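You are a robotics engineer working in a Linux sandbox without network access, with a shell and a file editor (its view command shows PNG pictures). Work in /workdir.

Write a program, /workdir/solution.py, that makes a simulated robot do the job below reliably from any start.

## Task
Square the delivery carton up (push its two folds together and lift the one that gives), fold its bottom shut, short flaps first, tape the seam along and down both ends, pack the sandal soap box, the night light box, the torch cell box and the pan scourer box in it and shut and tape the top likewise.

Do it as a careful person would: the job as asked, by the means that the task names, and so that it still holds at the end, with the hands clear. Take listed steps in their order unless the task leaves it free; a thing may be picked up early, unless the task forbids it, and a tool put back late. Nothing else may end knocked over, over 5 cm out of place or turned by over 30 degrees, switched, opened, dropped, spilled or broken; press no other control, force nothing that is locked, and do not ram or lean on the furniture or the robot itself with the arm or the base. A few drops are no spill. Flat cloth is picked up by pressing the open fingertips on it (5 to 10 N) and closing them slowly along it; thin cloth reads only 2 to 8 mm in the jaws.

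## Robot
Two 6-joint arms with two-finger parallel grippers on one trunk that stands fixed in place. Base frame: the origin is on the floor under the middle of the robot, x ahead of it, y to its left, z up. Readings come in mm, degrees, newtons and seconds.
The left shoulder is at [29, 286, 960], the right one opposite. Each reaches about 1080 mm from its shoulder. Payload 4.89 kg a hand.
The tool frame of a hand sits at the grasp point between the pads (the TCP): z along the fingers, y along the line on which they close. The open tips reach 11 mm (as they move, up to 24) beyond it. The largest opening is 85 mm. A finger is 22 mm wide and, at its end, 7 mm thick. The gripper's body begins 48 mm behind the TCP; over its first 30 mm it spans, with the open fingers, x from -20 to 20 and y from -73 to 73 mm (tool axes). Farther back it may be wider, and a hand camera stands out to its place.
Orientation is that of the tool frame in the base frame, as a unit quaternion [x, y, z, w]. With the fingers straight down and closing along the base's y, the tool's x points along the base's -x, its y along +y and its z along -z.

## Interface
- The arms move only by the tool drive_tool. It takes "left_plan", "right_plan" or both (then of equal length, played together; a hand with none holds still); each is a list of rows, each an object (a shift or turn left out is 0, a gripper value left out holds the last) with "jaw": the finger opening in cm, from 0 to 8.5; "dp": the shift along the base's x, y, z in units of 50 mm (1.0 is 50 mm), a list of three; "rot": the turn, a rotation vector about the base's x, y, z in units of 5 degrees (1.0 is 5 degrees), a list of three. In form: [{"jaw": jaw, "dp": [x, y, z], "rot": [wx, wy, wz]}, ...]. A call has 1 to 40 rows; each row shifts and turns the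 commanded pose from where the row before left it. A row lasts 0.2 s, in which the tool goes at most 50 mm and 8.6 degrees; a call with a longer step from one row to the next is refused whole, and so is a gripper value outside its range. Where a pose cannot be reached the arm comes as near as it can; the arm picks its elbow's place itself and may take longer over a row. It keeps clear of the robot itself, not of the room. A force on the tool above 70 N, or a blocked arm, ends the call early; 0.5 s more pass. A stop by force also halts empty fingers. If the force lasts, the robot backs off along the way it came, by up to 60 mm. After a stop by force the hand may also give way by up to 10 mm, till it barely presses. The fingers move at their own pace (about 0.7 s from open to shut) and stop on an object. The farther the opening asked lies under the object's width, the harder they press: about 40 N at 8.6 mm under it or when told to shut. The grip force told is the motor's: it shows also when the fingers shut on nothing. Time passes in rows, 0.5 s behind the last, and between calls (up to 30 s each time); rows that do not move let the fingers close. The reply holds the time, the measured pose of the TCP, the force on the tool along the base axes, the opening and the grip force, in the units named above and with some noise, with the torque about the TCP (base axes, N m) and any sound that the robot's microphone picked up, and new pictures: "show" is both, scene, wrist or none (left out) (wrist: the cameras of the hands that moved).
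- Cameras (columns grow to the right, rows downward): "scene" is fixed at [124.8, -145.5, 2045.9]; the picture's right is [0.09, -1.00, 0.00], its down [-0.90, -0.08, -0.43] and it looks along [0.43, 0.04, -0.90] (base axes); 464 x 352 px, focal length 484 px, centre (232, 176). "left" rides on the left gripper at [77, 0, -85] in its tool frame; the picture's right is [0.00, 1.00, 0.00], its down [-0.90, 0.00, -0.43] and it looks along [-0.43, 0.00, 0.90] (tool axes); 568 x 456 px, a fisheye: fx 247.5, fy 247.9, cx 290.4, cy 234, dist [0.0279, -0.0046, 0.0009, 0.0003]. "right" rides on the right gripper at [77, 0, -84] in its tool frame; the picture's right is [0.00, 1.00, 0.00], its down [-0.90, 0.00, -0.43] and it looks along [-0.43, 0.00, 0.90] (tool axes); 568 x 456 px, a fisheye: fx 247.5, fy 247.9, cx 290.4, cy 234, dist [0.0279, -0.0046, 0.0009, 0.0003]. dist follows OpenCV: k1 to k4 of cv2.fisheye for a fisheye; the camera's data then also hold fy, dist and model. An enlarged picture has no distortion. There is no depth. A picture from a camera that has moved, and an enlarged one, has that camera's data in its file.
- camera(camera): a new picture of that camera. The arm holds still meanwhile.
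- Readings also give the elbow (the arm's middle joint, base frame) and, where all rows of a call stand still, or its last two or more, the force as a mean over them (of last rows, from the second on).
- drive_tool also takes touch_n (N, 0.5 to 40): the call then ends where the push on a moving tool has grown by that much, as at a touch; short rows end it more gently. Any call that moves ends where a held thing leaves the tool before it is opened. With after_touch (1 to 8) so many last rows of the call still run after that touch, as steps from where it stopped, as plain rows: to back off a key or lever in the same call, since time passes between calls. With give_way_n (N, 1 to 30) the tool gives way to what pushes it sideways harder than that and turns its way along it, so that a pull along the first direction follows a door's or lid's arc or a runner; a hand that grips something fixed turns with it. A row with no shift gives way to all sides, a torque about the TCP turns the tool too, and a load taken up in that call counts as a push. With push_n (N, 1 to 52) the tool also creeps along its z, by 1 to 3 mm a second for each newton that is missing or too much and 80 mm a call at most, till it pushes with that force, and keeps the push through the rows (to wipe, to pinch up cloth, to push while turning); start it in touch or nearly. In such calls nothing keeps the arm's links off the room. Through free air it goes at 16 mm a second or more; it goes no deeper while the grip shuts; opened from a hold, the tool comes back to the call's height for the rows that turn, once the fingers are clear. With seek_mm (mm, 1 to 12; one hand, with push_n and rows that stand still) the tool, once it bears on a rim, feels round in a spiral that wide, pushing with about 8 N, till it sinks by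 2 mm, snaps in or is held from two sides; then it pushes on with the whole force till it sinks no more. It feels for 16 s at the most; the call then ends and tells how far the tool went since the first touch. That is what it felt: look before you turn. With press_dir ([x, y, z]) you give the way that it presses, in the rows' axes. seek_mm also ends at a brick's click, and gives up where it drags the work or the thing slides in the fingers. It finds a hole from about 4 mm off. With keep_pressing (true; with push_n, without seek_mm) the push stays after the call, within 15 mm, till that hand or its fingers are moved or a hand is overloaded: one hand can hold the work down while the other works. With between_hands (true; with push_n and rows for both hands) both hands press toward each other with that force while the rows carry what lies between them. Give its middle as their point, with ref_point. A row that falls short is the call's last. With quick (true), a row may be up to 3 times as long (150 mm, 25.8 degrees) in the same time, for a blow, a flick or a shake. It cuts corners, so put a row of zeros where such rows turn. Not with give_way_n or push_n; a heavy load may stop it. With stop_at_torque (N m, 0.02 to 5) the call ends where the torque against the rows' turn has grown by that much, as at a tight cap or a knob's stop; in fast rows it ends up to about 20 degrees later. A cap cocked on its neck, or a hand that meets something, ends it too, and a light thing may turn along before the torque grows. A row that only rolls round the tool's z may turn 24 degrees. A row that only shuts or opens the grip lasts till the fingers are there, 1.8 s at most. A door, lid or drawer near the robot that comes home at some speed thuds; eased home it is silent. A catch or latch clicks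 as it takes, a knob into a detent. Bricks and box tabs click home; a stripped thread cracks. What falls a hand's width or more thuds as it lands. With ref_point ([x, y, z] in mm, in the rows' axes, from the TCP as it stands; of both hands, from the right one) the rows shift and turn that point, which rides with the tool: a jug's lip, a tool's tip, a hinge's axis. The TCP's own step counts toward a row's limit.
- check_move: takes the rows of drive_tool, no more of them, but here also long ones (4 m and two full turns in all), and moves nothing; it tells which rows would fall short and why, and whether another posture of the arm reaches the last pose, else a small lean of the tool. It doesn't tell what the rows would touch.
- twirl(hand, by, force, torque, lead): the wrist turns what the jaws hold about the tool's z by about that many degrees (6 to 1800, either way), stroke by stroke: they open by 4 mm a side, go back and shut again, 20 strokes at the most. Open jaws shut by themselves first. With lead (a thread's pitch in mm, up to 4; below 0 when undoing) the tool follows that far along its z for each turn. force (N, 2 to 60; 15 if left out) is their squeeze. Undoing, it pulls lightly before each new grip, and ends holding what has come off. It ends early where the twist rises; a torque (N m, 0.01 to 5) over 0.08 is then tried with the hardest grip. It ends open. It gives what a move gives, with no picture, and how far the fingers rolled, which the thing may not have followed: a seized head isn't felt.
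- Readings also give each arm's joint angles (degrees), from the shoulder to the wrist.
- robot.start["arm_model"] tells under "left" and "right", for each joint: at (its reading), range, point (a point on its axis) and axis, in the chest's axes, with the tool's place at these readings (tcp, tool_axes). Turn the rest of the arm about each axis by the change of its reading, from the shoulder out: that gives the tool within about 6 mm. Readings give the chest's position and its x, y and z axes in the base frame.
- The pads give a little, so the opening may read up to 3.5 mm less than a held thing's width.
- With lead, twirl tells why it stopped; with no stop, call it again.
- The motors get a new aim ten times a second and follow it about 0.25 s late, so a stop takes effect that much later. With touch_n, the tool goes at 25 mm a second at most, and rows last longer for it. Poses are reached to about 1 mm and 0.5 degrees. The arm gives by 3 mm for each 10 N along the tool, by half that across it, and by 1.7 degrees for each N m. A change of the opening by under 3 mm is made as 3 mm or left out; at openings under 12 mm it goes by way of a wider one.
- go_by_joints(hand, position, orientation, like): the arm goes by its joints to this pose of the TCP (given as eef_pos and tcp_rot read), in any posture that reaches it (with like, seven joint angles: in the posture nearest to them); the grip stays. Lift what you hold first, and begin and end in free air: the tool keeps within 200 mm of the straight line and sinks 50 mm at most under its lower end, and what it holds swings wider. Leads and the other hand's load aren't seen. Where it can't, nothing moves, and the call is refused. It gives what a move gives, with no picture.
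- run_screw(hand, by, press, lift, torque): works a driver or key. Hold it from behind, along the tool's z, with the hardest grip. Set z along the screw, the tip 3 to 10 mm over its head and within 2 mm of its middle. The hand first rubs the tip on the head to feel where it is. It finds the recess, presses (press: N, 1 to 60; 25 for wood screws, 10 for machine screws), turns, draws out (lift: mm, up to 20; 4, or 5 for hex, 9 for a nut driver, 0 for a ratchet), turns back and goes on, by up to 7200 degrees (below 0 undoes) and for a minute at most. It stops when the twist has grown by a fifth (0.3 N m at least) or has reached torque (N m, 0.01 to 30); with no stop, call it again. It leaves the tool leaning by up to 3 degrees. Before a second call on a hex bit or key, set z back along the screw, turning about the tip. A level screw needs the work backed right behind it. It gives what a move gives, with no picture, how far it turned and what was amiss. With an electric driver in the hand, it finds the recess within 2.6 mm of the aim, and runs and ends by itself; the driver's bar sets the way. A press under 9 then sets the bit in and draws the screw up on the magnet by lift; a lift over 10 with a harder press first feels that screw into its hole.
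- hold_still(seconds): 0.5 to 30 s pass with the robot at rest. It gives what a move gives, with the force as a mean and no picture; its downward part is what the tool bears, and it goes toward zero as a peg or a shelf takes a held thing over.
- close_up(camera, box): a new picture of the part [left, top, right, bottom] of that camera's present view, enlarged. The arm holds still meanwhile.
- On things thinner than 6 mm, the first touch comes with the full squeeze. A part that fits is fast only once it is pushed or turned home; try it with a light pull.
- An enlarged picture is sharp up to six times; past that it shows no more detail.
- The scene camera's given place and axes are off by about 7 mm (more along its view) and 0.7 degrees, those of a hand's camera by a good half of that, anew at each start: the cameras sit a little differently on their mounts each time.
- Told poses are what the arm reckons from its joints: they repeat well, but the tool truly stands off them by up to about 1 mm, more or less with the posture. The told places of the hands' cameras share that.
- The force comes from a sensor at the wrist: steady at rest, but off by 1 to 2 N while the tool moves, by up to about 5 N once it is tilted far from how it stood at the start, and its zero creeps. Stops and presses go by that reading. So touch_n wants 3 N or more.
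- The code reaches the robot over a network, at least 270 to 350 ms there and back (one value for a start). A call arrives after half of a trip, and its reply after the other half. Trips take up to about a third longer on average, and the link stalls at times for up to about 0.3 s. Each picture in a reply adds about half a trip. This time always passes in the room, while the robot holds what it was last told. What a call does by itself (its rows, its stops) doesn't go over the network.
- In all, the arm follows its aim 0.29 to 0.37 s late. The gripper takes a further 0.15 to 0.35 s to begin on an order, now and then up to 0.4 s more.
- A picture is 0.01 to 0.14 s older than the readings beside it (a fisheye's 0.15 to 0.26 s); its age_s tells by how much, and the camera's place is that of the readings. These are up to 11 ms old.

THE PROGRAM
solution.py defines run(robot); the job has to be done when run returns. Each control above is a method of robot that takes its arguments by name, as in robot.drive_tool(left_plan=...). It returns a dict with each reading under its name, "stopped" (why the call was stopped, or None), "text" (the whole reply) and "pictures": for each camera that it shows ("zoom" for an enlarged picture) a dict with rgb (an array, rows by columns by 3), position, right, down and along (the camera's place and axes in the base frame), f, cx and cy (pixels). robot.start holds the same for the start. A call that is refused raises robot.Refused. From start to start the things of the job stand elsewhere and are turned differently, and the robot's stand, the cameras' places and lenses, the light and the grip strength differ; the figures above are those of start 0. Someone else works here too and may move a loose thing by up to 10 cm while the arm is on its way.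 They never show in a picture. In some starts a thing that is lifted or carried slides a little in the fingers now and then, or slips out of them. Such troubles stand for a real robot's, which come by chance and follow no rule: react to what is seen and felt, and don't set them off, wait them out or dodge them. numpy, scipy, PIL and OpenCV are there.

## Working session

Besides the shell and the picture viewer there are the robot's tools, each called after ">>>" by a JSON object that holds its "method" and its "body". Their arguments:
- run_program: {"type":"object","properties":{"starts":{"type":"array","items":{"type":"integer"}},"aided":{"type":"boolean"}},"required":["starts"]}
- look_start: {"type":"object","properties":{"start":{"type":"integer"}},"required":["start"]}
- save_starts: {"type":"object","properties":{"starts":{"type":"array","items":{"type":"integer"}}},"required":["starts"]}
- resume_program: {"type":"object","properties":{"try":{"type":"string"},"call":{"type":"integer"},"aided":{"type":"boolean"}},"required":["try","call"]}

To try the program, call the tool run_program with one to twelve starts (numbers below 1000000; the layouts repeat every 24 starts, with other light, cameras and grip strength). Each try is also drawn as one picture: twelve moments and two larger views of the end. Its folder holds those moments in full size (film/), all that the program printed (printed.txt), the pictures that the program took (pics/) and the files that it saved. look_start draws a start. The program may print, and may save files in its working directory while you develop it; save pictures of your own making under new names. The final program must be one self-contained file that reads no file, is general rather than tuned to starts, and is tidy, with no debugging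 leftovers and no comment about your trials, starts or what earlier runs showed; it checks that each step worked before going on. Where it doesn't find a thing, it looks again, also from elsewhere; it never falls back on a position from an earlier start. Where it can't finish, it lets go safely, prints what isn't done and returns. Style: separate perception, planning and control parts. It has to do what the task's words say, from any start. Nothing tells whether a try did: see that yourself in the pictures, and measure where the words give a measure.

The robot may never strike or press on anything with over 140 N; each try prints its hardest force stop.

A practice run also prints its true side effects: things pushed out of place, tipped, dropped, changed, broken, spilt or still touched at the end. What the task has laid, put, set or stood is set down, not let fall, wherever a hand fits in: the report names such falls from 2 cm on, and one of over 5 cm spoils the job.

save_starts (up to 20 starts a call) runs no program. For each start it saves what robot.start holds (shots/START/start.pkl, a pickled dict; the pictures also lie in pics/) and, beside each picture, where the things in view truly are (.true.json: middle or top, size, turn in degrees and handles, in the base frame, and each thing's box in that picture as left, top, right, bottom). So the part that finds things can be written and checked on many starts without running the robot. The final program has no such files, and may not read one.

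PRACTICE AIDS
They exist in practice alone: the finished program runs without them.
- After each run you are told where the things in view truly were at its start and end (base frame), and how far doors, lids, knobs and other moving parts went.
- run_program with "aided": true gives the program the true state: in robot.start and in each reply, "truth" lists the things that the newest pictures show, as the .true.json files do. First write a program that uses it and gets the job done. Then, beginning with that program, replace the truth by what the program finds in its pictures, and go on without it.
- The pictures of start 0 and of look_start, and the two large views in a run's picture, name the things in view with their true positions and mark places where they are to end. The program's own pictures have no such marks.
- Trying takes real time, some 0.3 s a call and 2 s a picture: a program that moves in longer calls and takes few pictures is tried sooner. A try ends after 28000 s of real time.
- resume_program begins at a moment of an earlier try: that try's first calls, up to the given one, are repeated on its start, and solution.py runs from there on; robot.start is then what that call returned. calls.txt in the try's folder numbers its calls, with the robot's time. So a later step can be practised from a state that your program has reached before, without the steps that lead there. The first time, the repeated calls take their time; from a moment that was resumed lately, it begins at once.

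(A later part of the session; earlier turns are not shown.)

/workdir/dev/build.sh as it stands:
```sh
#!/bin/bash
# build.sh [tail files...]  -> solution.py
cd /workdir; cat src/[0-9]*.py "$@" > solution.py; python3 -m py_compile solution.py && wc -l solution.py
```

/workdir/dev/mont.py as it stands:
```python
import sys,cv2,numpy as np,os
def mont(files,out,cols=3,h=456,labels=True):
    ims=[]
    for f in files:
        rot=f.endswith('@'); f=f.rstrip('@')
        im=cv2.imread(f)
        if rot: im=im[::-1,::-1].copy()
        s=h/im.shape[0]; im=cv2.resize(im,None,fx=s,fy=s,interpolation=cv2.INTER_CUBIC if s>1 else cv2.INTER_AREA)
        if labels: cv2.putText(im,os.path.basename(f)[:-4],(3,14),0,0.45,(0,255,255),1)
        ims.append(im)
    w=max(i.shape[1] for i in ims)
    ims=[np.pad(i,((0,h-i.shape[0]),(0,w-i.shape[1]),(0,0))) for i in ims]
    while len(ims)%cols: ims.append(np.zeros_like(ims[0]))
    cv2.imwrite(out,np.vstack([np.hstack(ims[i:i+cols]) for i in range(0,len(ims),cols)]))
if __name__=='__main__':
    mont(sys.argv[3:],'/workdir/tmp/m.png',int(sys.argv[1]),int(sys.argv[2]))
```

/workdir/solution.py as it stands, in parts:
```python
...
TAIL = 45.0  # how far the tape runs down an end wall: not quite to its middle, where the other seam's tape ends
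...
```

```bash
cd /workdir; cat tmp/f3.txt tmp/f4.txt | grep -E "FAIL|of 25" | cut -c1-150; cat tmp/dry.txt | cut -c1-60 | head -30; for s in 24 30; do echo "=== $s"; grep -E "PRINT|in hand|handle seen|hand_over|shut_evenly|release|set_down|rediscover|spin_gun" runs/071_start$s/log.txt | sed -n 4,52p | cut -c1-200; done
```

```text
40 5 [1160, -399, 172] 0 ['rake_'] FAIL the tape gun is out of reach 12s
24 of 25
67 5 [1123, -404, 38] 180 [] FAIL the tape gun is out of reach 15s
40 5 [1200, -536, 86] 0 [] FAIL the tape gun is out of reach 11s
67 5 [882, -299, -38] 90 ['rake_', 'spin_'] FAIL the tape gun does not lie as it should yet 17s
61 5 [380, -505, 3] -90 ['carry', 'rake_', 'rake_', 'rake_', 'rake_'] FAIL there is no room to work on the tape gun 11s
21 of 25
0 ok t849 calls235 pics76 cpu49 squa[713,-224,-41] stan[563,
1 ok t872 calls236 pics76 cpu34 squa[514,-164,-90] stan[514,
2 ok t857 calls233 pics76 cpu28 squa[492,-1,-80] stan[517,-1
3 ok t960 calls274 pics90 cpu65 GUN[40,-80,30] squa[380,-195
4 ok t879 calls235 pics76 cpu45 squa[743,-186,-57] stan[618,
5 ok t865 calls241 pics80 cpu36 squa[626,-128,-30] stan[601,
6 ok t845 calls233 pics76 cpu23 squa[559,-249,-79] stan[559,
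7 ok t861 calls234 pics76 cpu26 squa[471,-170,-69] stan[471,
8 ok t862 calls237 pics76 cpu21 squa[614,-123,-72] stan[564,
9 ok t868 calls236 pics76 cpu42 squa[767,-183,-53] stan[617,
10 ok t945 calls264 pics86 cpu68 GUN[20,-80,30] squa[354,-19
11 ok t962 calls265 pics88 cpu94 squa[843,-145,-70] stan[718
12 ok t991 calls279 pics92 cpu119 squa[795,-154,-90] stan[74
13 ok t984 calls285 pics96 cpu125 squa[329,-214,-80] stan~[4
14 ok t866 calls235 pics76 cpu32 squa[625,-211,-65] stan[600
15 ok t889 calls245 pics78 cpu38 GUN[40,-80,15] squa[427,-22
16 ok t1036 calls296 pics98 cpu191 squa[797,-258,-60] GUN[40
17 ok t941 calls259 pics82 cpu56 GUN[20,-20,30] squa[410,-22
18 ok t869 calls236 pics76 cpu37 squa[720,-167,-54] stan[620
19 ok t970 calls268 pics88 cpu186 squa[786,-171,-64] stan[73
20 ok t903 calls248 pics78 cpu36 GUN[0,0,15] squa[453,-257,-
21 ok t927 calls256 pics82 cpu39 GUN[0,-40,15] squa[606,-220
22 ok t990 calls285 pics96 cpu124 squa[811,-180,-70] stan[71
23 ok t867 calls234 pics76 cpu45 squa[580,-166,-112] stan[48
=== 24
PRINT Could not drop 0: what the right hand held has slipped out
    rediscover tape gun True [ 899.5 -480.6  111.1] 180  TRUE [ 900. -479.  761.  112.]
  120 t408 shut_evenly:1686 r3 R[ 882.  -460.8  773.2] F[ 1.1  0.7 -0.1] w22/22 
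    in hand gun (array([-2.1, -0.1, -2.2]), array([-0.1, -0.9, -0.3]))
      handle seen [ 400.6  -32.6 1070.6] true [401.0, -33.0, 1067.0]
    in hand gun (array([-2.8,  0.6, -1.6]), array([-0.2,  0.7, -0.1]))
      handle seen [ 404.1  -27.5 1081.3] true [405.0, -26.0, 1077.0]
  132 t447 hand_over:2399 r1 R[ 403.9  -26.9 1061.6] F[ 2.4  0.5 -4.5] w22/22 
  133 t452 hand_over:2400 r18 L[ 405.3  -25.4 1116.5] F[ 0.  -0.2  0.3] w50/0 
  134 t454 shut_evenly:1686 r3 L[ 405.1  -24.6 1116.9] F[1.  2.4 2.2] w22/22 
  135 t457 release:1866 r3 R[ 403.4  -27.7 1060.6] F[ 3.2  0.5 -0.7] w50/0 
  136 t460 spin_gun:2381 r13 R[ 371.   -86.8 1083.6] F[ 2.5  0.7 -0.3] w50/0 
  137 t470 spin_gun:2382 r39 L[ 405.5  -25.1 1115.8] F[ 0.1 -0.4 -0.2] w22/22 
PRINT Could not drop 0: FORCED hand-back failure
  144 t498 set_down:2601 r26 L[697.6 283.9 995.9] F[ 1.5  3.6 -3. ] w22/22 stopped in row 17 (left hand): the force on the tool changed by as muc
  145 t500 release:1866 r3 L[697.7 283.9 996.1] F[1.4 3.4 0.5] w40/0 
  146 t502 set_down:2603 r6 L[ 645.5  293.7 1041.6] F[2.3 3.2 0.7] w40/0 
    rediscover tape gun False [558.  352.  -10.5] 0  TRUE [559. 400. 743. -70.]
    rediscover tape gun False [558.  352.  -10.5] 0  TRUE [559. 400. 743. -70.]
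    rediscover tape gun False [558.  352.  -10.5] 0  TRUE [559. 400. 743. -70.]
PRINT Could not drop 0: the tape gun has fallen out of sight
    rediscover tape gun False [558.  352.  -10.5] 0  TRUE [559. 400. 743. -70.]
    rediscover tape gun False [558.  352.  -10.5] 0  TRUE [559. 400. 743. -70.]
    rediscover tape gun False [558.  352.  -10.5] 0  TRUE [559. 400. 743. -70.]
PRINT Could not drop 0: the tape gun has fallen out of sight
    rediscover tape gun False [558.  352.  -10.5] 0  TRUE [559. 400. 743. -70.]
    rediscover tape gun False [558.  352.  -10.5] 0  TRUE [559. 400. 743. -70.]
    rediscover tape gun False [558.  352.  -10.5] 0  TRUE [559. 400. 743. -70.]
PRINT Could not drop 0: the tape gun has fallen out of sight
PRINT Not done: drop 0; drop 1; drop 2
=== 30
PRINT Could not drop 0: what the right hand held has slipped out
PRINT Could not drop 0: the tape gun has slipped out
    rediscover tape gun True [ 682.  -648.6   67. ] 270  TRUE [ 682. -648.  772.   68.]
  105 t349 shut_evenly:1686 r3 R[ 688.8 -633.3  772. ] F[-1.6 -5.8 -1.9] w34/22 
    in hand gun (array([-1.5,  2.5, -0.4]), array([ 0.1, -0.2, -1.2]))
      handle seen [ 396.6  -14.4 1078.7] true [395.0, -15.0, 1078.0]
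    in hand gun (array([ 1.2,  1.5, -0.4]), array([ 0.2, -0.1, -1.4]))
      handle seen [ 396.1  -14.6 1078.7] true [395.0, -15.0, 1078.0]
  116 t380 hand_over:2399 r1 R[ 399.7  -11.6 1064.2] F[-3.9 -6.8 -6.5] w34/21 
  117 t385 hand_over:2400 r17 L[ 394.7  -15.2 1115.9] F[0.3 0.2 0.2] w50/0 
  118 t387 shut_evenly:1686 r3 L[ 394.6  -15.  1115.9] F[-0.7  1.8  0.5] w34/22 
  119 t389 release:1866 r3 R[ 400.4  -11.8 1063.8] F[-3.  -6.6 -1.9] w50/0 
  120 t392 spin_gun:2381 r11 R[ 328.8  -52.8 1065.4] F[-5.8 -8.  -2.4] w50/0 
  121 t402 spin_gun:2382 r40 L[ 395.   -15.6 1115.7] F[-0.1  0.   0. ] w34/22 
  122 t407 spin_gun:2382 r19 L[ 395.1  -15.6 1116.2] F[0.4 0.3 0.3] w34/22 
PRINT Could not drop 0: FORCED hand-back failure
  129 t444 set_down:2601 r25 L[732.3 255.3 859.7] F[-4.3 -0.8  1.8] w34/22 
  130 t446 release:1866 r3 L[732.5 255.2 858.5] F[-3.6 -1.9  1.3] w53/0 
  131 t448 set_down:2603 r6 L[671.4 280.4 882.2] F[-3.5 -1.4  2.1] w53/0 
    rediscover tape gun True [739.3 272.8 331.8] 0  TRUE [739. 273. 769. -29.]
PRINT Could not drop 0: the tape gun is out of reach
PRINT Could not drop 0: the tape gun is out of reach
PRINT Could not drop 0: the tape gun is out of reach
PRINT Not done: drop 0; drop 1; drop 2
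```

```bash
cd /workdir && grep -E "PRINT|rediscover|place for|== " runs/071_start92/log.txt | tail -14 | cut -c1-170; grep -B8 -m1 "the tape gun has slipped out" runs/071_start30/log.txt | cut -c1-220; python3 dev/mont.py 2 450 $(ls runs/071_start92/film/*.png | tail -1) $(ls runs/071_start30/film/*.png | tail -1)
```

```text
    rediscover tape gun True [ 723.4 -812.1   64.5] 0  TRUE [ 724. -812.  769.   64.]
== 6 drop 1 (call 139, t 453)
== 7 drop 2 (call 150, t 491)
PRINT Could not drop 2: what the right hand held has slipped out
    rediscover tape gun True [ 855.1 -698.6  127.5] 0  TRUE [ 855. -699.  771.  127.]
== 7 drop 2 (call 176, t 570)
PRINT Could not drop 2: the tape gun is out of reach
== 7 drop 2 (call 180, t 590)
PRINT Could not drop 2: the tape gun is out of reach
== 7 drop 2 (call 182, t 595)
PRINT Could not drop 2: the tape gun is out of reach
== 7 drop 2 (call 183, t 597)
PRINT Could not drop 2: the tape gun is out of reach
PRINT Not done: drop 2
  77 t260 travel:1885 r2 R[ 686.4 -527.7  963.4] F[-1.9 -5.  -1.2] w30/0 stopped in row 2 (right hand): the held thing left the tool; the comma
  78 t261 travel:1885 r2 R[ 686.  -527.9  963.9] F[-1.2 -5.4 -0.5] w23/22 
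PRINT Could not drop 0: what the right hand held has slipped out
  79 t263 note_fall:1870 r0 L[ 430.1  329.5 1180.4] F[ 0.3  0.1 -0.4] w85/0 R[ 685.9 -527.9  963.9] F[-1.2 -5.3 -0.3] w23/22 
  80 t266 back_off:2001 r4 R[ 686.1 -527.4  983.3] F[-2.1 -5.2 -3.8] w22/22 
  81 t268 back_off:2001 r5 R[ 686.4 -527.5 1021.6] F[-2.1 -6.  -1.8] w0/17 stopped in row 3 (right hand): the held thing left the tool; the comma
  82 t272 back_off:2001 r6 R[ 685.9 -527.  1081.5] F[-0.8 -5.8 -1.2] w0/18 
  83 t279 travel:1885 r26 L[ 430.2  329.5 1180.4] F[ 0.4  0.4 -0.2] w85/0 R[ 592.7 -597.4  880.4] F[-1.5 -5.4 -1. ] w0/18 
PRINT Could not drop 0: the tape gun has slipped out
```

View /workdir/tmp/m.png

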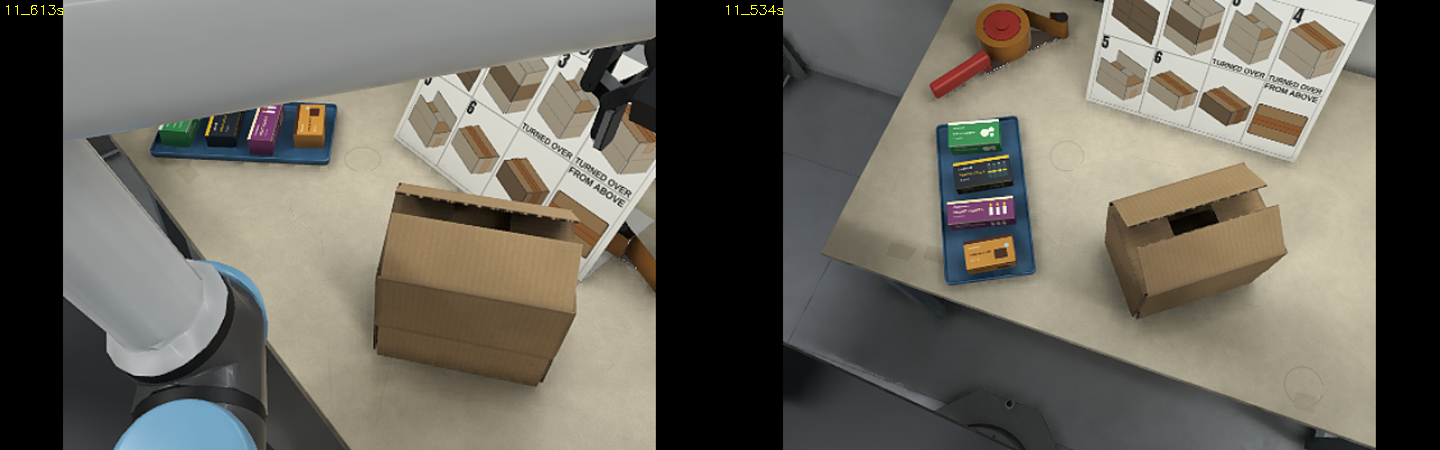

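```bash
cd /workdir && pkill -f dev/dry; dev/build.sh && grep -c "DEV TAIL\|INJECT\|pickle\|open(" solution.py; awk 'length>130' solution.py | wc -l; python3 -m pyflakes solution.py 2>&1 | head -5; sed -n 1,18p solution.py; md5sum solution.py; cp solution.py tmp/final_072.py
```

```text
2641 solution.py
0
1
python3.13: No module named pyflakes
"""Square up a flat carton, shut and tape its bottom, pack four boxes, shut and tape its top.

Parts: geometry, the robot's model, the things' shapes, perception, planning, control, the job.
Lengths are in mm, angles in degrees, forces in N. A pose is a 4 x 4 matrix in the base frame.
"""
import contextlib
import functools
import heapq
import itertools
import math
import re
from collections import Counter, namedtuple

import cv2
import numpy as np
from scipy.spatial import ConvexHull
from scipy.spatial.transform import Rotation

4eeaeb6aa0d331656dde38ac3399c7c3  solution.py
```

>>> {"method": "run_program", "body": {"starts": [144,146,148,150,152,154,156,158,160,162,164,166]}}

```text
start 144: the program ran to its end; ended at 1084 s after 330 calls; force stops 0; side effects: none; picture: runs/072_start144/film.png
truly, at the start (base frame, mm): delivery carton middle [710.0, -222.0, 742.0], turned -40.0 degrees; sandal soap box middle [697.0, 136.0, 760.0], turned 84.0 degrees; delivery carton inside top [681.0, -256.0, 818.0], turned -40.0 degrees; night light box middle [619.0, 140.0, 762.0], turned 79.0 degrees; torch cell box middle [543.0, 160.0, 758.0], turned 83.0 degrees; pan scourer box middle [465.0, 165.0, 763.0], turned 78.0 degrees; picking tray middle [581.0, 150.0, 747.0], turned 81.0 degrees; delivery carton left bottom flap middle [628.0, -264.0, 748.0], turned to 0.0 degrees (shut 90.0, open 0.0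); delivery carton front bottom flap middle [653.0, -289.0, 742.0], turned to 0.0 degrees (shut 90.0, open 0.0); delivery carton left wall middle [683.0, -199.0, 748.0], turned to 2.0 degrees (shut 90.0, open 0.0); delivery carton back bottom flap middle [767.0, -386.0, 751.0], turned to 0.0 degrees (shut 90.0, open 0.0); delivery carton left top flap middle [738.0, -134.0, 748.0], turned to 0.0 degrees (shut 90.0, open 0.0); delivery carton front top flap middle [768.0, -154.0, 742.0], turned to 0.0 degrees (shut 90.0, open 0.0); delivery carton back wall middle [824.0, -319.0, 751.0], turned to 178.0 degrees (shut 90.0, open 0.0); delivery carton back top flap middle [882.0, -251.0, 751.0], turned to 0.0 degrees (shut 90.0, open 0.0); carton leaflet middle [993.0, -66.0, 873.0], turned -56.0 degrees
truly, at the end (base frame, mm): delivery carton middle [707.0, -144.0, 792.0], turned -40.0 degrees
truly, parts that move: delivery carton left bottom flap turns from 90 (shut) to 0 (open) degrees: 0 at the start, 0 to 151.8 on the way, 89.7 at the end; delivery carton front bottom flap turns from 90 (shut) to 0 (open) degrees: 0 at the start, 0 to 90.4 on the way, 90 at the end; delivery carton left wall turns from 90 (shut) to 0 (open) degrees: 2 at the start, 2 to 135 on the way, 89.6 at the end; delivery carton back bottom flap turns from 90 (shut) to 0 (open) degrees: 0 at the start, 0 to 90.5 on the way, 90 at the end; delivery carton left top flap turns from 90 (shut) to 0 (open) degrees: 0 at the start, 0 to 140.5 on the way, 90 at the end; delivery carton front top flap turns from 90 (shut) to 0 (open) degrees: 0 at the start, -36.7 to 90.3 on the way, 90.3 at the end; delivery carton back wall turns from 90 (shut) to 0 (open) degrees: 178 at the start, 45 to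 178 on the way, 90.4 at the end; delivery carton back top flap turns from 90 (shut) to 0 (open) degrees: 0 at the start, -45 to 90.3 on the way, 90.2 at the end
The carton is packed and taped.

start 146: the program ran to its end; ended at 1004 s after 312 calls; force stops 0; side effects: none; picture: runs/072_start146/film.png
truly, at the start (base frame, mm): delivery carton middle [484.0, 43.0, 742.0], turned -80.0 degrees; sandal soap box middle [308.0, 364.0, 760.0], turned -92.0 degrees; delivery carton inside top [440.0, 35.0, 818.0], turned -80.0 degrees; night light box middle [386.0, 365.0, 762.0], turned -97.0 degrees; torch cell box middle [463.0, 350.0, 758.0], turned -93.0 degrees; pan scourer box middle [541.0, 351.0, 763.0], turned -98.0 degrees; delivery carton back top flap middle [597.0, -90.0, 751.0], turned to 0.0 degrees (shut 90.0, open 0.0); delivery carton back wall middle [509.0, -105.0, 751.0], turned to 178.0 degrees (shut 90.0, open 0.0); delivery carton front top flap middle [571.0, 58.0, 742.0], turned to 0.0 degrees (shut 90.0, open 0.0); delivery carton left top flap middle [562.0, 92.0, 748.0], turned to 0.0 degrees (shut 90.0, open 0.0); delivery carton left wall middle [478.0, 77.0, 748.0], turned to 2.0 degrees (shut 90.0, open 0.0); delivery carton back bottom flap middle [422.0, -120.0, 751.0], turned to 0.0 degrees (shut 90.0, open 0.0); delivery carton front bottom flap middle [396.0, 27.0, 742.0], turned to 0.0 degrees (shut 90.0, open 0.0); delivery carton left bottom flap middle [394.0, 63.0, 748.0], turned to 0.0 degrees (shut 90.0, open 0.0); carton leaflet middle [826.0, 93.0, 873.0], turned -69.0 degrees; picking tray middle [425.0, 358.0, 747.0], turned -95.0 degrees
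truly, at the end (base frame, mm): delivery carton middle [563.0, 0.0, 792.0], turned -30.0 degrees; picking tray middle [424.0, 358.0, 747.0], turned -95.0 degrees
truly, parts that move: delivery carton back top flap turns from 90 (shut) to 0 (open) degrees: 0 at the start, -38 to 90.3 on the way, 90.3 at the end; delivery carton back wall turns from 90 (shut) to 0 (open) degrees: 178 at the start, 45 to 178 on the way, 89.1 at the end; delivery carton front top flap turns from 90 (shut) to 0 (open) degrees: 0 at the start, -43.4 to 90.3 on the way, 90.3 at the end; delivery carton left top flap turns from 90 (shut) to 0 (open) degrees: 0 at the start, 0 to 140.8 on the way, 90 at the end; delivery carton left wall turns from 90 (shut) to 0 (open) degrees: 2 at the start, 2 to 135 on the way, 90.9 at the end; delivery carton back bottom flap turns from 90 (shut) to 0 (open) degrees: 0 at the start, 0 to 90.5 on the way, 90 at the end; delivery carton front bottom flap turns from 90 (shut) to 0 (open) degrees: 0 at the start, 0 to 90.4 on the way, 90 at the end; delivery carton left bottom flap turns from 90 (shut) to 0 (open) degrees: 0 at the start, 0 to 154.4 on the way, 89.7 at the end
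The carton is packed and taped.

start 148: the program ran to its end; ended at 1309 s after 395 calls; force stops 0; side effects: none; picture: runs/072_start148/film.png
truly, at the start (base frame, mm): delivery carton middle [718.0, -150.0, 742.0], turned -57.0 degrees; sandal soap box middle [787.0, 117.0, 760.0], turned 89.0 degrees; delivery carton inside top [681.0, -174.0, 818.0], turned -57.0 degrees; night light box middle [708.0, 114.0, 762.0], turned 84.0 degrees; torch cell box middle [631.0, 126.0, 758.0], turned 88.0 degrees; pan scourer box middle [553.0, 123.0, 763.0], turned 83.0 degrees; delivery carton front bottom flap middle [644.0, -198.0, 742.0], turned to 0.0 degrees (shut 90.0, open 0.0); delivery carton left bottom flap middle [628.0, -167.0, 748.0], turned to 0.0 degrees (shut 90.0, open 0.0); delivery carton back bottom flap middle [726.0, -324.0, 751.0], turned to 0.0 degrees (shut 90.0, open 0.0); picking tray middle [670.0, 120.0, 747.0], turned 86.0 degrees; delivery carton left wall middle [699.0, -120.0, 748.0], turned to 2.0 degrees (shut 90.0, open 0.0); delivery carton back wall middle [800.0, -275.0, 751.0], turned to 178.0 degrees (shut 90.0, open 0.0); delivery carton left top flap middle [770.0, -74.0, 748.0], turned to 0.0 degrees (shut 90.0, open 0.0); delivery carton front top flap middle [793.0, -101.0, 742.0], turned to 0.0 degrees (shut 90.0, open 0.0); delivery carton back top flap middle [875.0, -227.0, 751.0], turned to 0.0 degrees (shut 90.0, open 0.0)
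truly, at the end (base frame, mm): delivery carton middle [727.0, -96.0, 792.0], turned -40.0 degrees
truly, parts that move: delivery carton front bottom flap turns from 90 (shut) to 0 (open) degrees: 0 at the start, 0 to 90.4 on the way, 90 at the end; delivery carton left bottom flap turns from 90 (shut) to 0 (open) degrees: 0 at the start, 0 to 160.5 on the way, 89.7 at the end; delivery carton back bottom flap turns from 90 (shut) to 0 (open) degrees: 0 at the start, 0 to 90.7 on the way, 90 at the end; delivery carton left wall turns from 90 (shut) to 0 (open) degrees: 2 at the start, 2 to 135 on the way, 90.8 at the end; delivery carton back wall turns from 90 (shut) to 0 (open) degrees: 178 at the start, 45 to 178 on the way, 89.2 at the end; delivery carton left top flap turns from 90 (shut) to 0 (open) degrees: 0 at the start, 0 to 140.9 on the way, 90 at the end; delivery carton front top flap turns from 90 (shut) to 0 (open) degrees: 0 at the start, -44.1 to 90.3 on the way, 90.3 at the end; delivery carton back top flap turns from 90 (shut) to 0 (open) degrees: 0 at the start, -38.3 to 90.3 on the way, 90.2 at the end
Could not tape the bottom: right hand out of reach, approached as far as the arm can: row 11 (row 11: the arm would meet the other arm; short by 4.0 mm and 0.0 degrees)
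The carton is packed and taped.

start 150: the program ran to its end; ended at 1123 s after 349 calls; force stops 0; side effects: none; picture: runs/072_start150/film.png
truly, at the start (base frame, mm): delivery carton middle [544.0, -167.0, 742.0], turned -79.0 degrees; sandal soap box middle [436.0, 57.0, 760.0], turned -56.0 degrees; delivery carton inside top [500.0, -175.0, 818.0], turned -79.0 degrees; night light box middle [499.0, 104.0, 762.0], turned -61.0 degrees; torch cell box middle [570.0, 137.0, 758.0], turned -57.0 degrees; pan scourer box middle [633.0, 184.0, 763.0], turned -62.0 degrees; delivery carton back wall middle [572.0, -314.0, 751.0], turned to 178.0 degrees (shut 90.0, open 0.0); delivery carton back bottom flap middle [485.0, -331.0, 751.0], turned to 0.0 degrees (shut 90.0, open 0.0); delivery carton back top flap middle [659.0, -298.0, 751.0], turned to 0.0 degrees (shut 90.0, open 0.0); delivery carton front bottom flap middle [457.0, -184.0, 742.0], turned to 0.0 degrees (shut 90.0, open 0.0); delivery carton left wall middle [537.0, -132.0, 748.0], turned to 2.0 degrees (shut 90.0, open 0.0); delivery carton left bottom flap middle [454.0, -148.0, 748.0], turned to 0.0 degrees (shut 90.0, open 0.0); picking tray middle [534.0, 121.0, 747.0], turned -59.0 degrees; delivery carton front top flap middle [631.0, -150.0, 742.0], turned to 0.0 degrees (shut 90.0, open 0.0); delivery carton left top flap middle [621.0, -117.0, 748.0], turned to 0.0 degrees (shut 90.0, open 0.0); red tape gun middle [636.0, -568.0, 769.0], turned 16.0 degrees
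truly, at the end (base frame, mm): delivery carton middle [600.0, -195.0, 792.0], turned -50.0 degrees
truly, parts that move: delivery carton back wall turns from 90 (shut) to 0 (open) degrees: 178 at the start, 45 to 178 on the way, 89.5 at the end; delivery carton back bottom flap turns from 90 (shut) to 0 (open) degrees: 0 at the start, 0 to 90.5 on the way, 90 at the end; delivery carton back top flap turns from 90 (shut) to 0 (open) degrees: 0 at the start, -37 to 90.3 on the way, 90.2 at the end; delivery carton front bottom flap turns from 90 (shut) to 0 (open) degrees: 0 at the start, 0 to 90.4 on the way, 90 at the end; delivery carton left wall turns from 90 (shut) to 0 (open) degrees: 2 at the start, 2 to 135 on the way, 90.5 at the end; delivery carton left bottom flap turns from 90 (shut) to 0 (open) degrees: 0 at the start, 0 to 162.2 on the way, 89.7 at the end; delivery carton front top flap turns from 90 (shut) to 0 (open) degrees: 0 at the start, -43.8 to 90.3 on the way, 90.3 at the end; delivery carton left top flap turns from 90 (shut) to 0 (open) degrees: 0 at the start, 0 to 141 on the way, 90 at the end
Could not tape the bottom: what the right hand held has slipped out
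The carton is packed and taped.

start 152: the program ran to its end; ended at 1054 s after 322 calls; force stops 0; side effects: none; picture: runs/072_start152/film.png
truly, at the start (base frame, mm): delivery carton middle [613.0, -119.0, 742.0], turned -73.0 degrees; sandal soap box middle [665.0, 165.0, 760.0], turned 107.0 degrees; delivery carton inside top [570.0, -132.0, 818.0], turned -73.0 degrees; night light box middle [591.0, 139.0, 762.0], turned 102.0 degrees; torch cell box middle [513.0, 128.0, 758.0], turned 106.0 degrees; pan scourer box middle [440.0, 101.0, 763.0], turned 101.0 degrees; delivery carton back wall middle [658.0, -262.0, 751.0], turned to 178.0 degrees (shut 90.0, open 0.0); red tape gun middle [753.0, -519.0, 769.0], turned 8.0 degrees; delivery carton back bottom flap middle [573.0, -289.0, 751.0], turned to 0.0 degrees (shut 90.0, open 0.0); delivery carton back top flap middle [743.0, -235.0, 751.0], turned to 0.0 degrees (shut 90.0, open 0.0); picking tray middle [552.0, 133.0, 747.0], turned 104.0 degrees; delivery carton front bottom flap middle [528.0, -146.0, 742.0], turned to 0.0 degrees (shut 90.0, open 0.0); delivery carton front top flap middle [698.0, -92.0, 742.0], turned to 0.0 degrees (shut 90.0, open 0.0); delivery carton left top flap middle [684.0, -60.0, 748.0], turned to 0.0 degrees (shut 90.0, open 0.0); delivery carton left wall middle [602.0, -86.0, 748.0], turned to 2.0 degrees (shut 90.0, open 0.0); delivery carton left bottom flap middle [521.0, -111.0, 748.0], turned to 0.0 degrees (shut 90.0, open 0.0)
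truly, at the end (base frame, mm): delivery carton middle [651.0, -130.0, 792.0], turned -50.0 degrees
truly, parts that move: delivery carton back wall turns from 90 (shut) to 0 (open) degrees: 178 at the start, 45 to 178 on the way, 89.1 at the end; delivery carton back bottom flap turns from 90 (shut) to 0 (open) degrees: 0 at the start, 0 to 90.5 on the way, 90 at the end; delivery carton back top flap turns from 90 (shut) to 0 (open) degrees: 0 at the start, -42.6 to 90.4 on the way, 90.3 at the end; delivery carton front bottom flap turns from 90 (shut) to 0 (open) degrees: 0 at the start, 0 to 90.4 on the way, 90 at the end; delivery carton front top flap turns from 90 (shut) to 0 (open) degrees: 0 at the start, -39.8 to 90.4 on the way, 90.4 at the end; delivery carton left top flap turns from 90 (shut) to 0 (open) degrees: 0 at the start, 0 to 151.1 on the way, 91.4 at the end; delivery carton left wall turns from 90 (shut) to 0 (open) degrees: 2 at the start, 2 to 135 on the way, 90.9 at the end; delivery carton left bottom flap turns from 90 (shut) to 0 (open) degrees: 0 at the start, 0 to 152.6 on the way, 89.7 at the end
Could not pack the night light box: what the left hand held has slipped out
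The carton is packed and taped.

start 154: the program ran to its end; ended at 1187 s after 359 calls; force stops 0; side effects: none; picture: runs/072_start154/film.png
truly, at the start (base frame, mm): delivery carton middle [386.0, -193.0, 742.0], turned -105.0 degrees; sandal soap box middle [502.0, 272.0, 760.0], turned 160.0 degrees; delivery carton inside top [343.0, -182.0, 818.0], turned -105.0 degrees; night light box middle [479.0, 197.0, 762.0], turned 155.0 degrees; torch cell box middle [441.0, 129.0, 758.0], turned 159.0 degrees; pan scourer box middle [417.0, 54.0, 763.0], turned 154.0 degrees; carton leaflet middle [730.0, -215.0, 873.0], turned -85.0 degrees; delivery carton front top flap middle [472.0, -215.0, 742.0], turned to 0.0 degrees (shut 90.0, open 0.0); delivery carton left top flap middle [477.0, -180.0, 748.0], turned to 0.0 degrees (shut 90.0, open 0.0); delivery carton back top flap middle [434.0, -360.0, 751.0], turned to 0.0 degrees (shut 90.0, open 0.0); picking tray middle [460.0, 163.0, 747.0], turned 157.0 degrees; delivery carton left wall middle [395.0, -159.0, 748.0], turned to 2.0 degrees (shut 90.0, open 0.0); delivery carton back wall middle [348.0, -338.0, 751.0], turned to 178.0 degrees (shut 90.0, open 0.0); red tape gun middle [432.0, -570.0, 769.0], turned -6.0 degrees; delivery carton left bottom flap middle [313.0, -138.0, 748.0], turned to 0.0 degrees (shut 90.0, open 0.0); delivery carton front bottom flap middle [300.0, -171.0, 742.0], turned to 0.0 degrees (shut 90.0, open 0.0)
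truly, at the end (base frame, mm): delivery carton middle [538.0, -239.0, 792.0], turned -50.0 degrees; red tape gun middle [432.0, -571.0, 769.0], turned -6.0 degrees; delivery carton right top flap middle [526.0, -344.0, 839.0], turned to 90.0 degrees (shut 90.0, open 0.0); delivery carton back top flap middle [448.0, -312.0, 843.0], turned to 90.3 degrees (shut 90.0, open 0.0); delivery carton right wall middle [550.0, -374.0, 792.0], turned to 90.7 degrees (shut 90.0, open 0.0); delivery carton back wall middle [419.0, -336.0, 792.0], turned to 89.3 degrees (shut 90.0, open 0.0)
truly, parts that move: delivery carton front top flap turns from 90 (shut) to 0 (open) degrees: 0 at the start, -44.8 to 90.3 on the way, 90.3 at the end; delivery carton left top flap turns from 90 (shut) to 0 (open) degrees: 0 at the start, 0 to 140.2 on the way, 90 at the end; delivery carton back top flap turns from 90 (shut) to 0 (open) degrees: 0 at the start, -37 to 90.3 on the way, 90.3 at the end; delivery carton left wall turns from 90 (shut) to 0 (open) degrees: 2 at the start, 2 to 135 on the way, 90.7 at the end; delivery carton back wall turns from 90 (shut) to 0 (open) degrees: 178 at the start, 45 to 178 on the way, 89.3 at the end; delivery carton left bottom flap turns from 90 (shut) to 0 (open) degrees: 0 at the start, 0 to 151.8 on the way, 89.7 at the end; delivery carton front bottom flap turns from 90 (shut) to 0 (open) degrees: 0 at the start, 0 to 90.5 on the way, 90 at the end; delivery carton back bottom flap turns from 90 (shut) to 0 (open) degrees: 0 at the start, 0 to 90.6 on the way, 90 at the end
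The carton is packed and taped.

start 156: the program ran to its end; ended at 1392 s after 428 calls; force stops 0; side effects: none; picture: runs/072_start156/film.png
truly, at the start (base frame, mm): delivery carton middle [794.0, -150.0, 742.0], turned -90.0 degrees; sandal soap box middle [948.0, 150.0, 760.0], turned 94.0 degrees; delivery carton inside top [749.0, -150.0, 818.0], turned -90.0 degrees; night light box middle [870.0, 141.0, 762.0], turned 89.0 degrees; torch cell box middle [792.0, 148.0, 758.0], turned 93.0 degrees; pan scourer box middle [714.0, 139.0, 763.0], turned 88.0 degrees; delivery carton back bottom flap middle [705.0, -300.0, 751.0], turned to 0.0 degrees (shut 90.0, open 0.0); delivery carton back wall middle [794.0, -300.0, 751.0], turned to 178.0 degrees (shut 90.0, open 0.0); delivery carton front bottom flap middle [705.0, -150.0, 742.0], turned to 0.0 degrees (shut 90.0, open 0.0); delivery carton left bottom flap middle [709.0, -115.0, 748.0], turned to 0.0 degrees (shut 90.0, open 0.0); delivery carton left wall middle [794.0, -115.0, 748.0], turned to 2.0 degrees (shut 90.0, open 0.0); delivery carton back top flap middle [883.0, -299.0, 751.0], turned to 0.0 degrees (shut 90.0, open 0.0); picking tray middle [831.0, 145.0, 747.0], turned 91.0 degrees; delivery carton front top flap middle [883.0, -149.0, 742.0], turned to 0.0 degrees (shut 90.0, open 0.0); delivery carton left top flap middle [879.0, -114.0, 748.0], turned to 0.0 degrees (shut 90.0, open 0.0); red tape gun middle [880.0, -577.0, 769.0], turned 19.0 degrees
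truly, at the end (base frame, mm): delivery carton middle [801.0, -99.0, 792.0], turned -40.0 degrees
truly, parts that move: delivery carton back bottom flap turns from 90 (shut) to 0 (open) degrees: 0 at the start, 0 to 90.6 on the way, 90 at the end; delivery carton back wall turns from 90 (shut) to 0 (open) degrees: 178 at the start, 45 to 178 on the way, 90.5 at the end; delivery carton front bottom flap turns from 90 (shut) to 0 (open) degrees: 0 at the start, 0 to 90.5 on the way, 90 at the end; delivery carton left bottom flap turns from 90 (shut) to 0 (open) degrees: 0 at the start, 0 to 147.3 on the way, 89.7 at the end; delivery carton left wall turns from 90 (shut) to 0 (open) degrees: 2 at the start, 2 to 135 on the way, 89.5 at the end; delivery carton back top flap turns from 90 (shut) to 0 (open) degrees: 0 at the start, -43.8 to 90.3 on the way, 90.2 at the end; delivery carton front top flap turns from 90 (shut) to 0 (open) degrees: 0 at the start, -37.6 to 90.3 on the way, 90.3 at the end; delivery carton left top flap turns from 90 (shut) to 0 (open) degrees: 0 at the start, 0 to 140.8 on the way, 90 at the end
Could not pack the torch cell box: what the left hand held has slipped out
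Could not pack the pan scourer box: what the left hand held has slipped out
The carton is packed and taped.

start 158: the program ran to its end; ended at 1048 s after 324 calls; force stops 0; side effects: none; picture: runs/072_start158/film.png
truly, at the start (base frame, mm): delivery carton middle [624.0, -208.0, 742.0], turned -65.0 degrees; sandal soap box middle [756.0, 228.0, 760.0], turned 139.0 degrees; delivery carton inside top [583.0, -227.0, 818.0], turned -65.0 degrees; night light box middle [708.0, 167.0, 762.0], turned 134.0 degrees; torch cell box middle [648.0, 116.0, 758.0], turned 138.0 degrees; pan scourer box middle [600.0, 54.0, 763.0], turned 133.0 degrees; delivery carton back bottom flap middle [608.0, -382.0, 751.0], turned to 0.0 degrees (shut 90.0, open 0.0); picking tray middle [678.0, 141.0, 747.0], turned 136.0 degrees; delivery carton front bottom flap middle [543.0, -246.0, 742.0], turned to 0.0 degrees (shut 90.0, open 0.0); delivery carton back wall middle [688.0, -344.0, 751.0], turned to 178.0 degrees (shut 90.0, open 0.0); delivery carton left bottom flap middle [532.0, -213.0, 748.0], turned to 0.0 degrees (shut 90.0, open 0.0); delivery carton left wall middle [609.0, -177.0, 748.0], turned to 2.0 degrees (shut 90.0, open 0.0); delivery carton back top flap middle [768.0, -306.0, 751.0], turned to 0.0 degrees (shut 90.0, open 0.0); delivery carton front top flap middle [704.0, -170.0, 742.0], turned to 0.0 degrees (shut 90.0, open 0.0); delivery carton left top flap middle [685.0, -140.0, 748.0], turned to 0.0 degrees (shut 90.0, open 0.0); red tape gun middle [632.0, -628.0, 769.0], turned 11.0 degrees
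truly, at the end (base frame, mm): delivery carton middle [666.0, -201.0, 792.0], turned -49.0 degrees
truly, parts that move: delivery carton back bottom flap turns from 90 (shut) to 0 (open) degrees: 0 at the start, 0 to 90.7 on the way, 90 at the end; delivery carton front bottom flap turns from 90 (shut) to 0 (open) degrees: 0 at the start, 0 to 90.4 on the way, 90 at the end; delivery carton back wall turns from 90 (shut) to 0 (open) degrees: 178 at the start, 45 to 178 on the way, 89.4 at the end; delivery carton left bottom flap turns from 90 (shut) to 0 (open) degrees: 0 at the start, 0 to 161.4 on the way, 89.7 at the end; delivery carton left wall turns from 90 (shut) to 0 (open) degrees: 2 at the start, 2 to 135 on the way, 90.6 at the end; delivery carton back top flap turns from 90 (shut) to 0 (open) degrees: 0 at the start, -38.9 to 90.3 on the way, 90.2 at the end; delivery carton front top flap turns from 90 (shut) to 0 (open) degrees: 0 at the start, -42.6 to 90.3 on the way, 90.3 at the end; delivery carton left top flap turns from 90 (shut) to 0 (open) degrees: 0 at the start, 0 to 139.9 on the way, 90 at the end
Could not pack the night light box: what the right hand held has slipped out
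The carton is packed and taped.

start 160: the program ran to its end; ended at 1282 s after 393 calls; force stops 0; side effects: none; picture: runs/072_start160/film.png
truly, at the start (base frame, mm): delivery carton middle [818.0, -163.0, 742.0], turned -59.0 degrees; sandal soap box middle [732.0, -6.0, 760.0], turned 42.0 degrees; delivery carton inside top [780.0, -186.0, 818.0], turned -59.0 degrees; night light box middle [677.0, 50.0, 762.0], turned 37.0 degrees; torch cell box middle [634.0, 115.0, 758.0], turned 41.0 degrees; pan scourer box middle [578.0, 171.0, 763.0], turned 36.0 degrees; picking tray middle [655.0, 82.0, 747.0], turned 39.0 degrees; delivery carton back bottom flap middle [818.0, -337.0, 751.0], turned to 0.0 degrees (shut 90.0, open 0.0); delivery carton front bottom flap middle [742.0, -208.0, 742.0], turned to 0.0 degrees (shut 90.0, open 0.0); delivery carton left bottom flap middle [727.0, -176.0, 748.0], turned to 0.0 degrees (shut 90.0, open 0.0); delivery carton back wall middle [895.0, -292.0, 751.0], turned to 178.0 degrees (shut 90.0, open 0.0); delivery carton left wall middle [800.0, -133.0, 748.0], turned to 2.0 degrees (shut 90.0, open 0.0); delivery carton back top flap middle [971.0, -246.0, 751.0], turned to 0.0 degrees (shut 90.0, open 0.0)
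truly, at the end (base frame, mm): delivery carton middle [804.0, -179.0, 792.0], turned -40.0 degrees
truly, parts that move: delivery carton back bottom flap turns from 90 (shut) to 0 (open) degrees: 0 at the start, 0 to 90.5 on the way, 90 at the end; delivery carton front bottom flap turns from 90 (shut) to 0 (open) degrees: 0 at the start, 0 to 90.5 on the way, 90 at the end; delivery carton left bottom flap turns from 90 (shut) to 0 (open) degrees: 0 at the start, 0 to 153.2 on the way, 89.7 at the end; delivery carton back wall turns from 90 (shut) to 0 (open) degrees: 178 at the start, 45 to 178 on the way, 90.2 at the end; delivery carton left wall turns from 90 (shut) to 0 (open) degrees: 2 at the start, 2 to 135 on the way, 89.8 at the end; delivery carton back top flap turns from 90 (shut) to 0 (open) degrees: 0 at the start, -37 to 90.3 on the way, 90.3 at the end; delivery carton front top flap turns from 90 (shut) to 0 (open) degrees: 0 at the start, -44.8 to 90.4 on the way, 90.4 at the end; delivery carton left top flap turns from 90 (shut) to 0 (open) degrees: 0 at the start, 0 to 151.4 on the way, 91.7 at the end
The carton is packed and taped.

start 162: the program ran to its end; ended at 1046 s after 313 calls; force stops 0; side effects: none; picture: runs/072_start162/film.png
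truly, at the start (base frame, mm): delivery carton middle [718.0, -165.0, 742.0], turned -54.0 degrees; sandal soap box middle [830.0, 127.0, 760.0], turned 88.0 degrees; delivery carton inside top [682.0, -191.0, 818.0], turned -54.0 degrees; night light box middle [751.0, 126.0, 762.0], turned 83.0 degrees; torch cell box middle [674.0, 140.0, 758.0], turned 87.0 degrees; pan scourer box middle [596.0, 139.0, 763.0], turned 82.0 degrees; picking tray middle [713.0, 133.0, 747.0], turned 85.0 degrees; delivery carton left bottom flap middle [629.0, -187.0, 748.0], turned to 0.0 degrees (shut 90.0, open 0.0); delivery carton front bottom flap middle [646.0, -217.0, 742.0], turned to 0.0 degrees (shut 90.0, open 0.0); delivery carton left wall middle [697.0, -136.0, 748.0], turned to 2.0 degrees (shut 90.0, open 0.0); delivery carton back bottom flap middle [735.0, -338.0, 751.0], turned to 0.0 degrees (shut 90.0, open 0.0); delivery carton back wall middle [807.0, -285.0, 751.0], turned to 178.0 degrees (shut 90.0, open 0.0); delivery carton left top flap middle [765.0, -86.0, 748.0], turned to 0.0 degrees (shut 90.0, open 0.0)
truly, at the end (base frame, mm): delivery carton middle [730.0, -91.0, 792.0], turned -40.0 degrees
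truly, parts that move: delivery carton left bottom flap turns from 90 (shut) to 0 (open) degrees: 0 at the start, 0 to 159.3 on the way, 89.7 at the end; delivery carton front bottom flap turns from 90 (shut) to 0 (open) degrees: 0 at the start, 0 to 90.6 on the way, 90 at the end; delivery carton left wall turns from 90 (shut) to 0 (open) degrees: 2 at the start, 2 to 135 on the way, 90.4 at the end; delivery carton back bottom flap turns from 90 (shut) to 0 (open) degrees: 0 at the start, 0 to 90.7 on the way, 90 at the end; delivery carton back wall turns from 90 (shut) to 0 (open) degrees: 178 at the start, 45 to 178 on the way, 89.6 at the end; delivery carton left top flap turns from 90 (shut) to 0 (open) degrees: 0 at the start, 0 to 140.9 on the way, 90 at the end; delivery carton front top flap turns from 90 (shut) to 0 (open) degrees: 0 at the start, -38 to 90.3 on the way, 90.3 at the end; delivery carton back top flap turns from 90 (shut) to 0 (open) degrees: 0 at the start, -42.9 to 90.3 on the way, 90.3 at the end
The carton is packed and taped.

start 164: the program ran to its end; ended at 1153 s after 343 calls; force stops 0; side effects: none; picture: runs/072_start164/film.png
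truly, at the start (base frame, mm): delivery carton middle [462.0, -214.0, 742.0], turned -102.0 degrees; sandal soap box middle [607.0, 41.0, 760.0], turned 43.0 degrees; delivery carton inside top [418.0, -205.0, 818.0], turned -102.0 degrees; night light box middle [551.0, 96.0, 762.0], turned 38.0 degrees; torch cell box middle [507.0, 161.0, 758.0], turned 42.0 degrees; pan scourer box middle [451.0, 216.0, 763.0], turned 37.0 degrees; picking tray middle [529.0, 128.0, 747.0], turned 40.0 degrees; carton leaflet middle [767.0, -309.0, 873.0], turned -98.0 degrees; delivery carton front top flap middle [549.0, -232.0, 742.0], turned to 0.0 degrees (shut 90.0, open 0.0); delivery carton left top flap middle [552.0, -196.0, 748.0], turned to 0.0 degrees (shut 90.0, open 0.0); delivery carton back top flap middle [519.0, -378.0, 751.0], turned to 0.0 degrees (shut 90.0, open 0.0); delivery carton left wall middle [469.0, -179.0, 748.0], turned to 2.0 degrees (shut 90.0, open 0.0); delivery carton back wall middle [432.0, -361.0, 751.0], turned to 178.0 degrees (shut 90.0, open 0.0); delivery carton right wall middle [425.0, -395.0, 744.0], turned to 2.0 degrees (shut 90.0, open 0.0); delivery carton left bottom flap middle [386.0, -162.0, 748.0], turned to 0.0 degrees (shut 90.0, open 0.0); delivery carton front bottom flap middle [375.0, -196.0, 742.0], turned to 0.0 degrees (shut 90.0, open 0.0)
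truly, at the end (base frame, mm): delivery carton middle [524.0, -140.0, 792.0], turned -40.0 degrees; red tape gun middle [475.0, -657.0, 769.0], turned -3.0 degrees
truly, parts that move: delivery carton front top flap turns from 90 (shut) to 0 (open) degrees: 0 at the start, -45.1 to 90.4 on the way, 90.3 at the end; delivery carton left top flap turns from 90 (shut) to 0 (open) degrees: 0 at the start, 0 to 148.8 on the way, 90.5 at the end; delivery carton back top flap turns from 90 (shut) to 0 (open) degrees: 0 at the start, -37 to 90.3 on the way, 90.3 at the end; delivery carton left wall turns from 90 (shut) to 0 (open) degrees: 2 at the start, 2 to 135 on the way, 89.5 at the end; delivery carton back wall turns from 90 (shut) to 0 (open) degrees: 178 at the start, 45 to 178 on the way, 90.5 at the end; delivery carton right wall turns from 90 (shut) to 0 (open) degrees: 2 at the start, 2 to 135 on the way, 89.5 at the end; delivery carton left bottom flap turns from 90 (shut) to 0 (open) degrees: 0 at the start, 0 to 145.2 on the way, 89.7 at the end; delivery carton front bottom flap turns from 90 (shut) to 0 (open) degrees: 0 at the start, 0 to 90.5 on the way, 90 at the end
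The carton is packed and taped.

start 166: the program ran to its end; ended at 1207 s after 354 calls; force stops 0; side effects: none; picture: runs/072_start166/film.png
truly, at the start (base frame, mm): delivery carton middle [802.0, -177.0, 742.0], turned -75.0 degrees; sandal soap box middle [861.0, 182.0, 760.0], turned 103.0 degrees; delivery carton inside top [759.0, -188.0, 818.0], turned -75.0 degrees; night light box middle [786.0, 161.0, 762.0], turned 98.0 degrees; torch cell box middle [707.0, 156.0, 758.0], turned 102.0 degrees; pan scourer box middle [632.0, 135.0, 763.0], turned 97.0 degrees; picking tray middle [746.0, 159.0, 747.0], turned 100.0 degrees; delivery carton front bottom flap middle [716.0, -200.0, 742.0], turned to 0.0 degrees (shut 90.0, open 0.0); delivery carton left bottom flap middle [711.0, -165.0, 748.0], turned to 0.0 degrees (shut 90.0, open 0.0); delivery carton back bottom flap middle [754.0, -345.0, 751.0], turned to 0.0 degrees (shut 90.0, open 0.0); delivery carton left wall middle [793.0, -143.0, 748.0], turned to 2.0 degrees (shut 90.0, open 0.0); delivery carton back wall middle [840.0, -322.0, 751.0], turned to 178.0 degrees (shut 90.0, open 0.0); delivery carton left top flap middle [875.0, -121.0, 748.0], turned to 0.0 degrees (shut 90.0, open 0.0); delivery carton front top flap middle [888.0, -154.0, 742.0], turned to 0.0 degrees (shut 90.0, open 0.0); delivery carton back top flap middle [926.0, -299.0, 751.0], turned to 0.0 degrees (shut 90.0, open 0.0)
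truly, at the end (base frame, mm): delivery carton middle [770.0, -52.0, 792.0], turned -40.0 degrees
truly, parts that move: delivery carton front bottom flap turns from 90 (shut) to 0 (open) degrees: 0 at the start, 0 to 90.4 on the way, 90 at the end; delivery carton left bottom flap turns from 90 (shut) to 0 (open) degrees: 0 at the start, 0 to 151.7 on the way, 89.7 at the end; delivery carton back bottom flap turns from 90 (shut) to 0 (open) degrees: 0 at the start, 0 to 90.4 on the way, 90 at the end; delivery carton left wall turns from 90 (shut) to 0 (open) degrees: 2 at the start, 2 to 135 on the way, 90 at the end; delivery carton back wall turns from 90 (shut) to 0 (open) degrees: 178 at the start, 45 to 178 on the way, 90 at the end; delivery carton left top flap turns from 90 (shut) to 0 (open) degrees: 0 at the start, 0 to 140.7 on the way, 90 at the end; delivery carton front top flap turns from 90 (shut) to 0 (open) degrees: 0 at the start, -37.8 to 90.3 on the way, 90.3 at the end; delivery carton back top flap turns from 90 (shut) to 0 (open) degrees: 0 at the start, -44 to 90.3 on the way, 90.3 at the end
The carton is packed and taped.
```

```bash
cd /workdir; cat dev/ends.py; python3 dev/ends.py 072; ls runs/072_start148/pics | head -5; ls runs/072_start148/pics/*.png | wc -l; sed -n 95,135p runs/072_start148/calls.txt | cut -c1-170
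```

```text
# crops of the tape check pictures: bottom (L,R), top (L,R) per run -> tmp/m.png
import sys,glob,re,os,cv2,numpy as np
rows=[]
for d in sorted(sum([glob.glob(f'/workdir/runs/{p}*') for p in sys.argv[1:]],[])):
    files=[f for f in sorted(glob.glob(d+'/pics/*.png')) if not os.path.basename(f).startswith('000')]
    if os.path.exists(d+'/log.txt'):
        k=0;last={}
        for l in open(d+'/log.txt'):
            if l.startswith('== '): st=int(l.split()[1])
            if re.match(r'  \d+ cam ',l): last.setdefault(st,[]).append(k); k+=1
        idx=last.get(5,[0,0])[-2:]+last.get(14,[0,0])[-2:]
    else: idx=[-2,-1]
    ims=[cv2.imread(files[i])[40:215,170:410].copy() for i in idx]
    cv2.putText(ims[0],d.split('start')[-1],(2,14),0,0.5,(0,255,255),1)
    rows.append(np.hstack(ims))
n=8//len(idx)
rows+=[rows[0]*0]*(-len(rows)%n)
cv2.imwrite('/workdir/tmp/m.png',np.vstack([np.hstack(rows[i:i+n]) for i in range(0,len(rows),n)]))
000_left.json
000_left.png
000_right.json
000_right.png
000_scene.json
93
95 321.7 s drive_tool
96 324.6 s drive_tool
97 326.3 s drive_tool
98 328.1 s drive_tool
99 330.0 s drive_tool
100 332.4 s drive_tool
101 337.9 s drive_tool
102 344.5 s drive_tool
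103 346.3 s drive_tool
104 353.7 s drive_tool
105 355.4 s drive_tool
106 361.7 s drive_tool
107 364.8 s drive_tool
108 366.6 s drive_tool
109 368.3 s drive_tool
110 370.0 s drive_tool
111 371.6 s drive_tool
112 374.8 s drive_tool
113 376.7 s hold_still
114 378.1 s drive_tool
115 379.5 s drive_tool
116 381.2 s drive_tool
117 391.1 s drive_tool
118 400.1 s drive_tool
119 409.0 s drive_tool
120 413.6 s drive_tool
121 413.9 s camera
122 416.8 s drive_tool
123 419.7 s drive_tool
124 421.9 s drive_tool
125 424.2 s drive_tool
126 432.2 s drive_tool
127 432.6 s camera
128 433.1 s camera
129 439.5 s drive_tool
130 441.8 s drive_tool
131 444.1 s drive_tool
132 446.7 s drive_tool
133 448.9 s drive_tool
134 450.8 s drive_tool
135 452.2 s drive_tool
```

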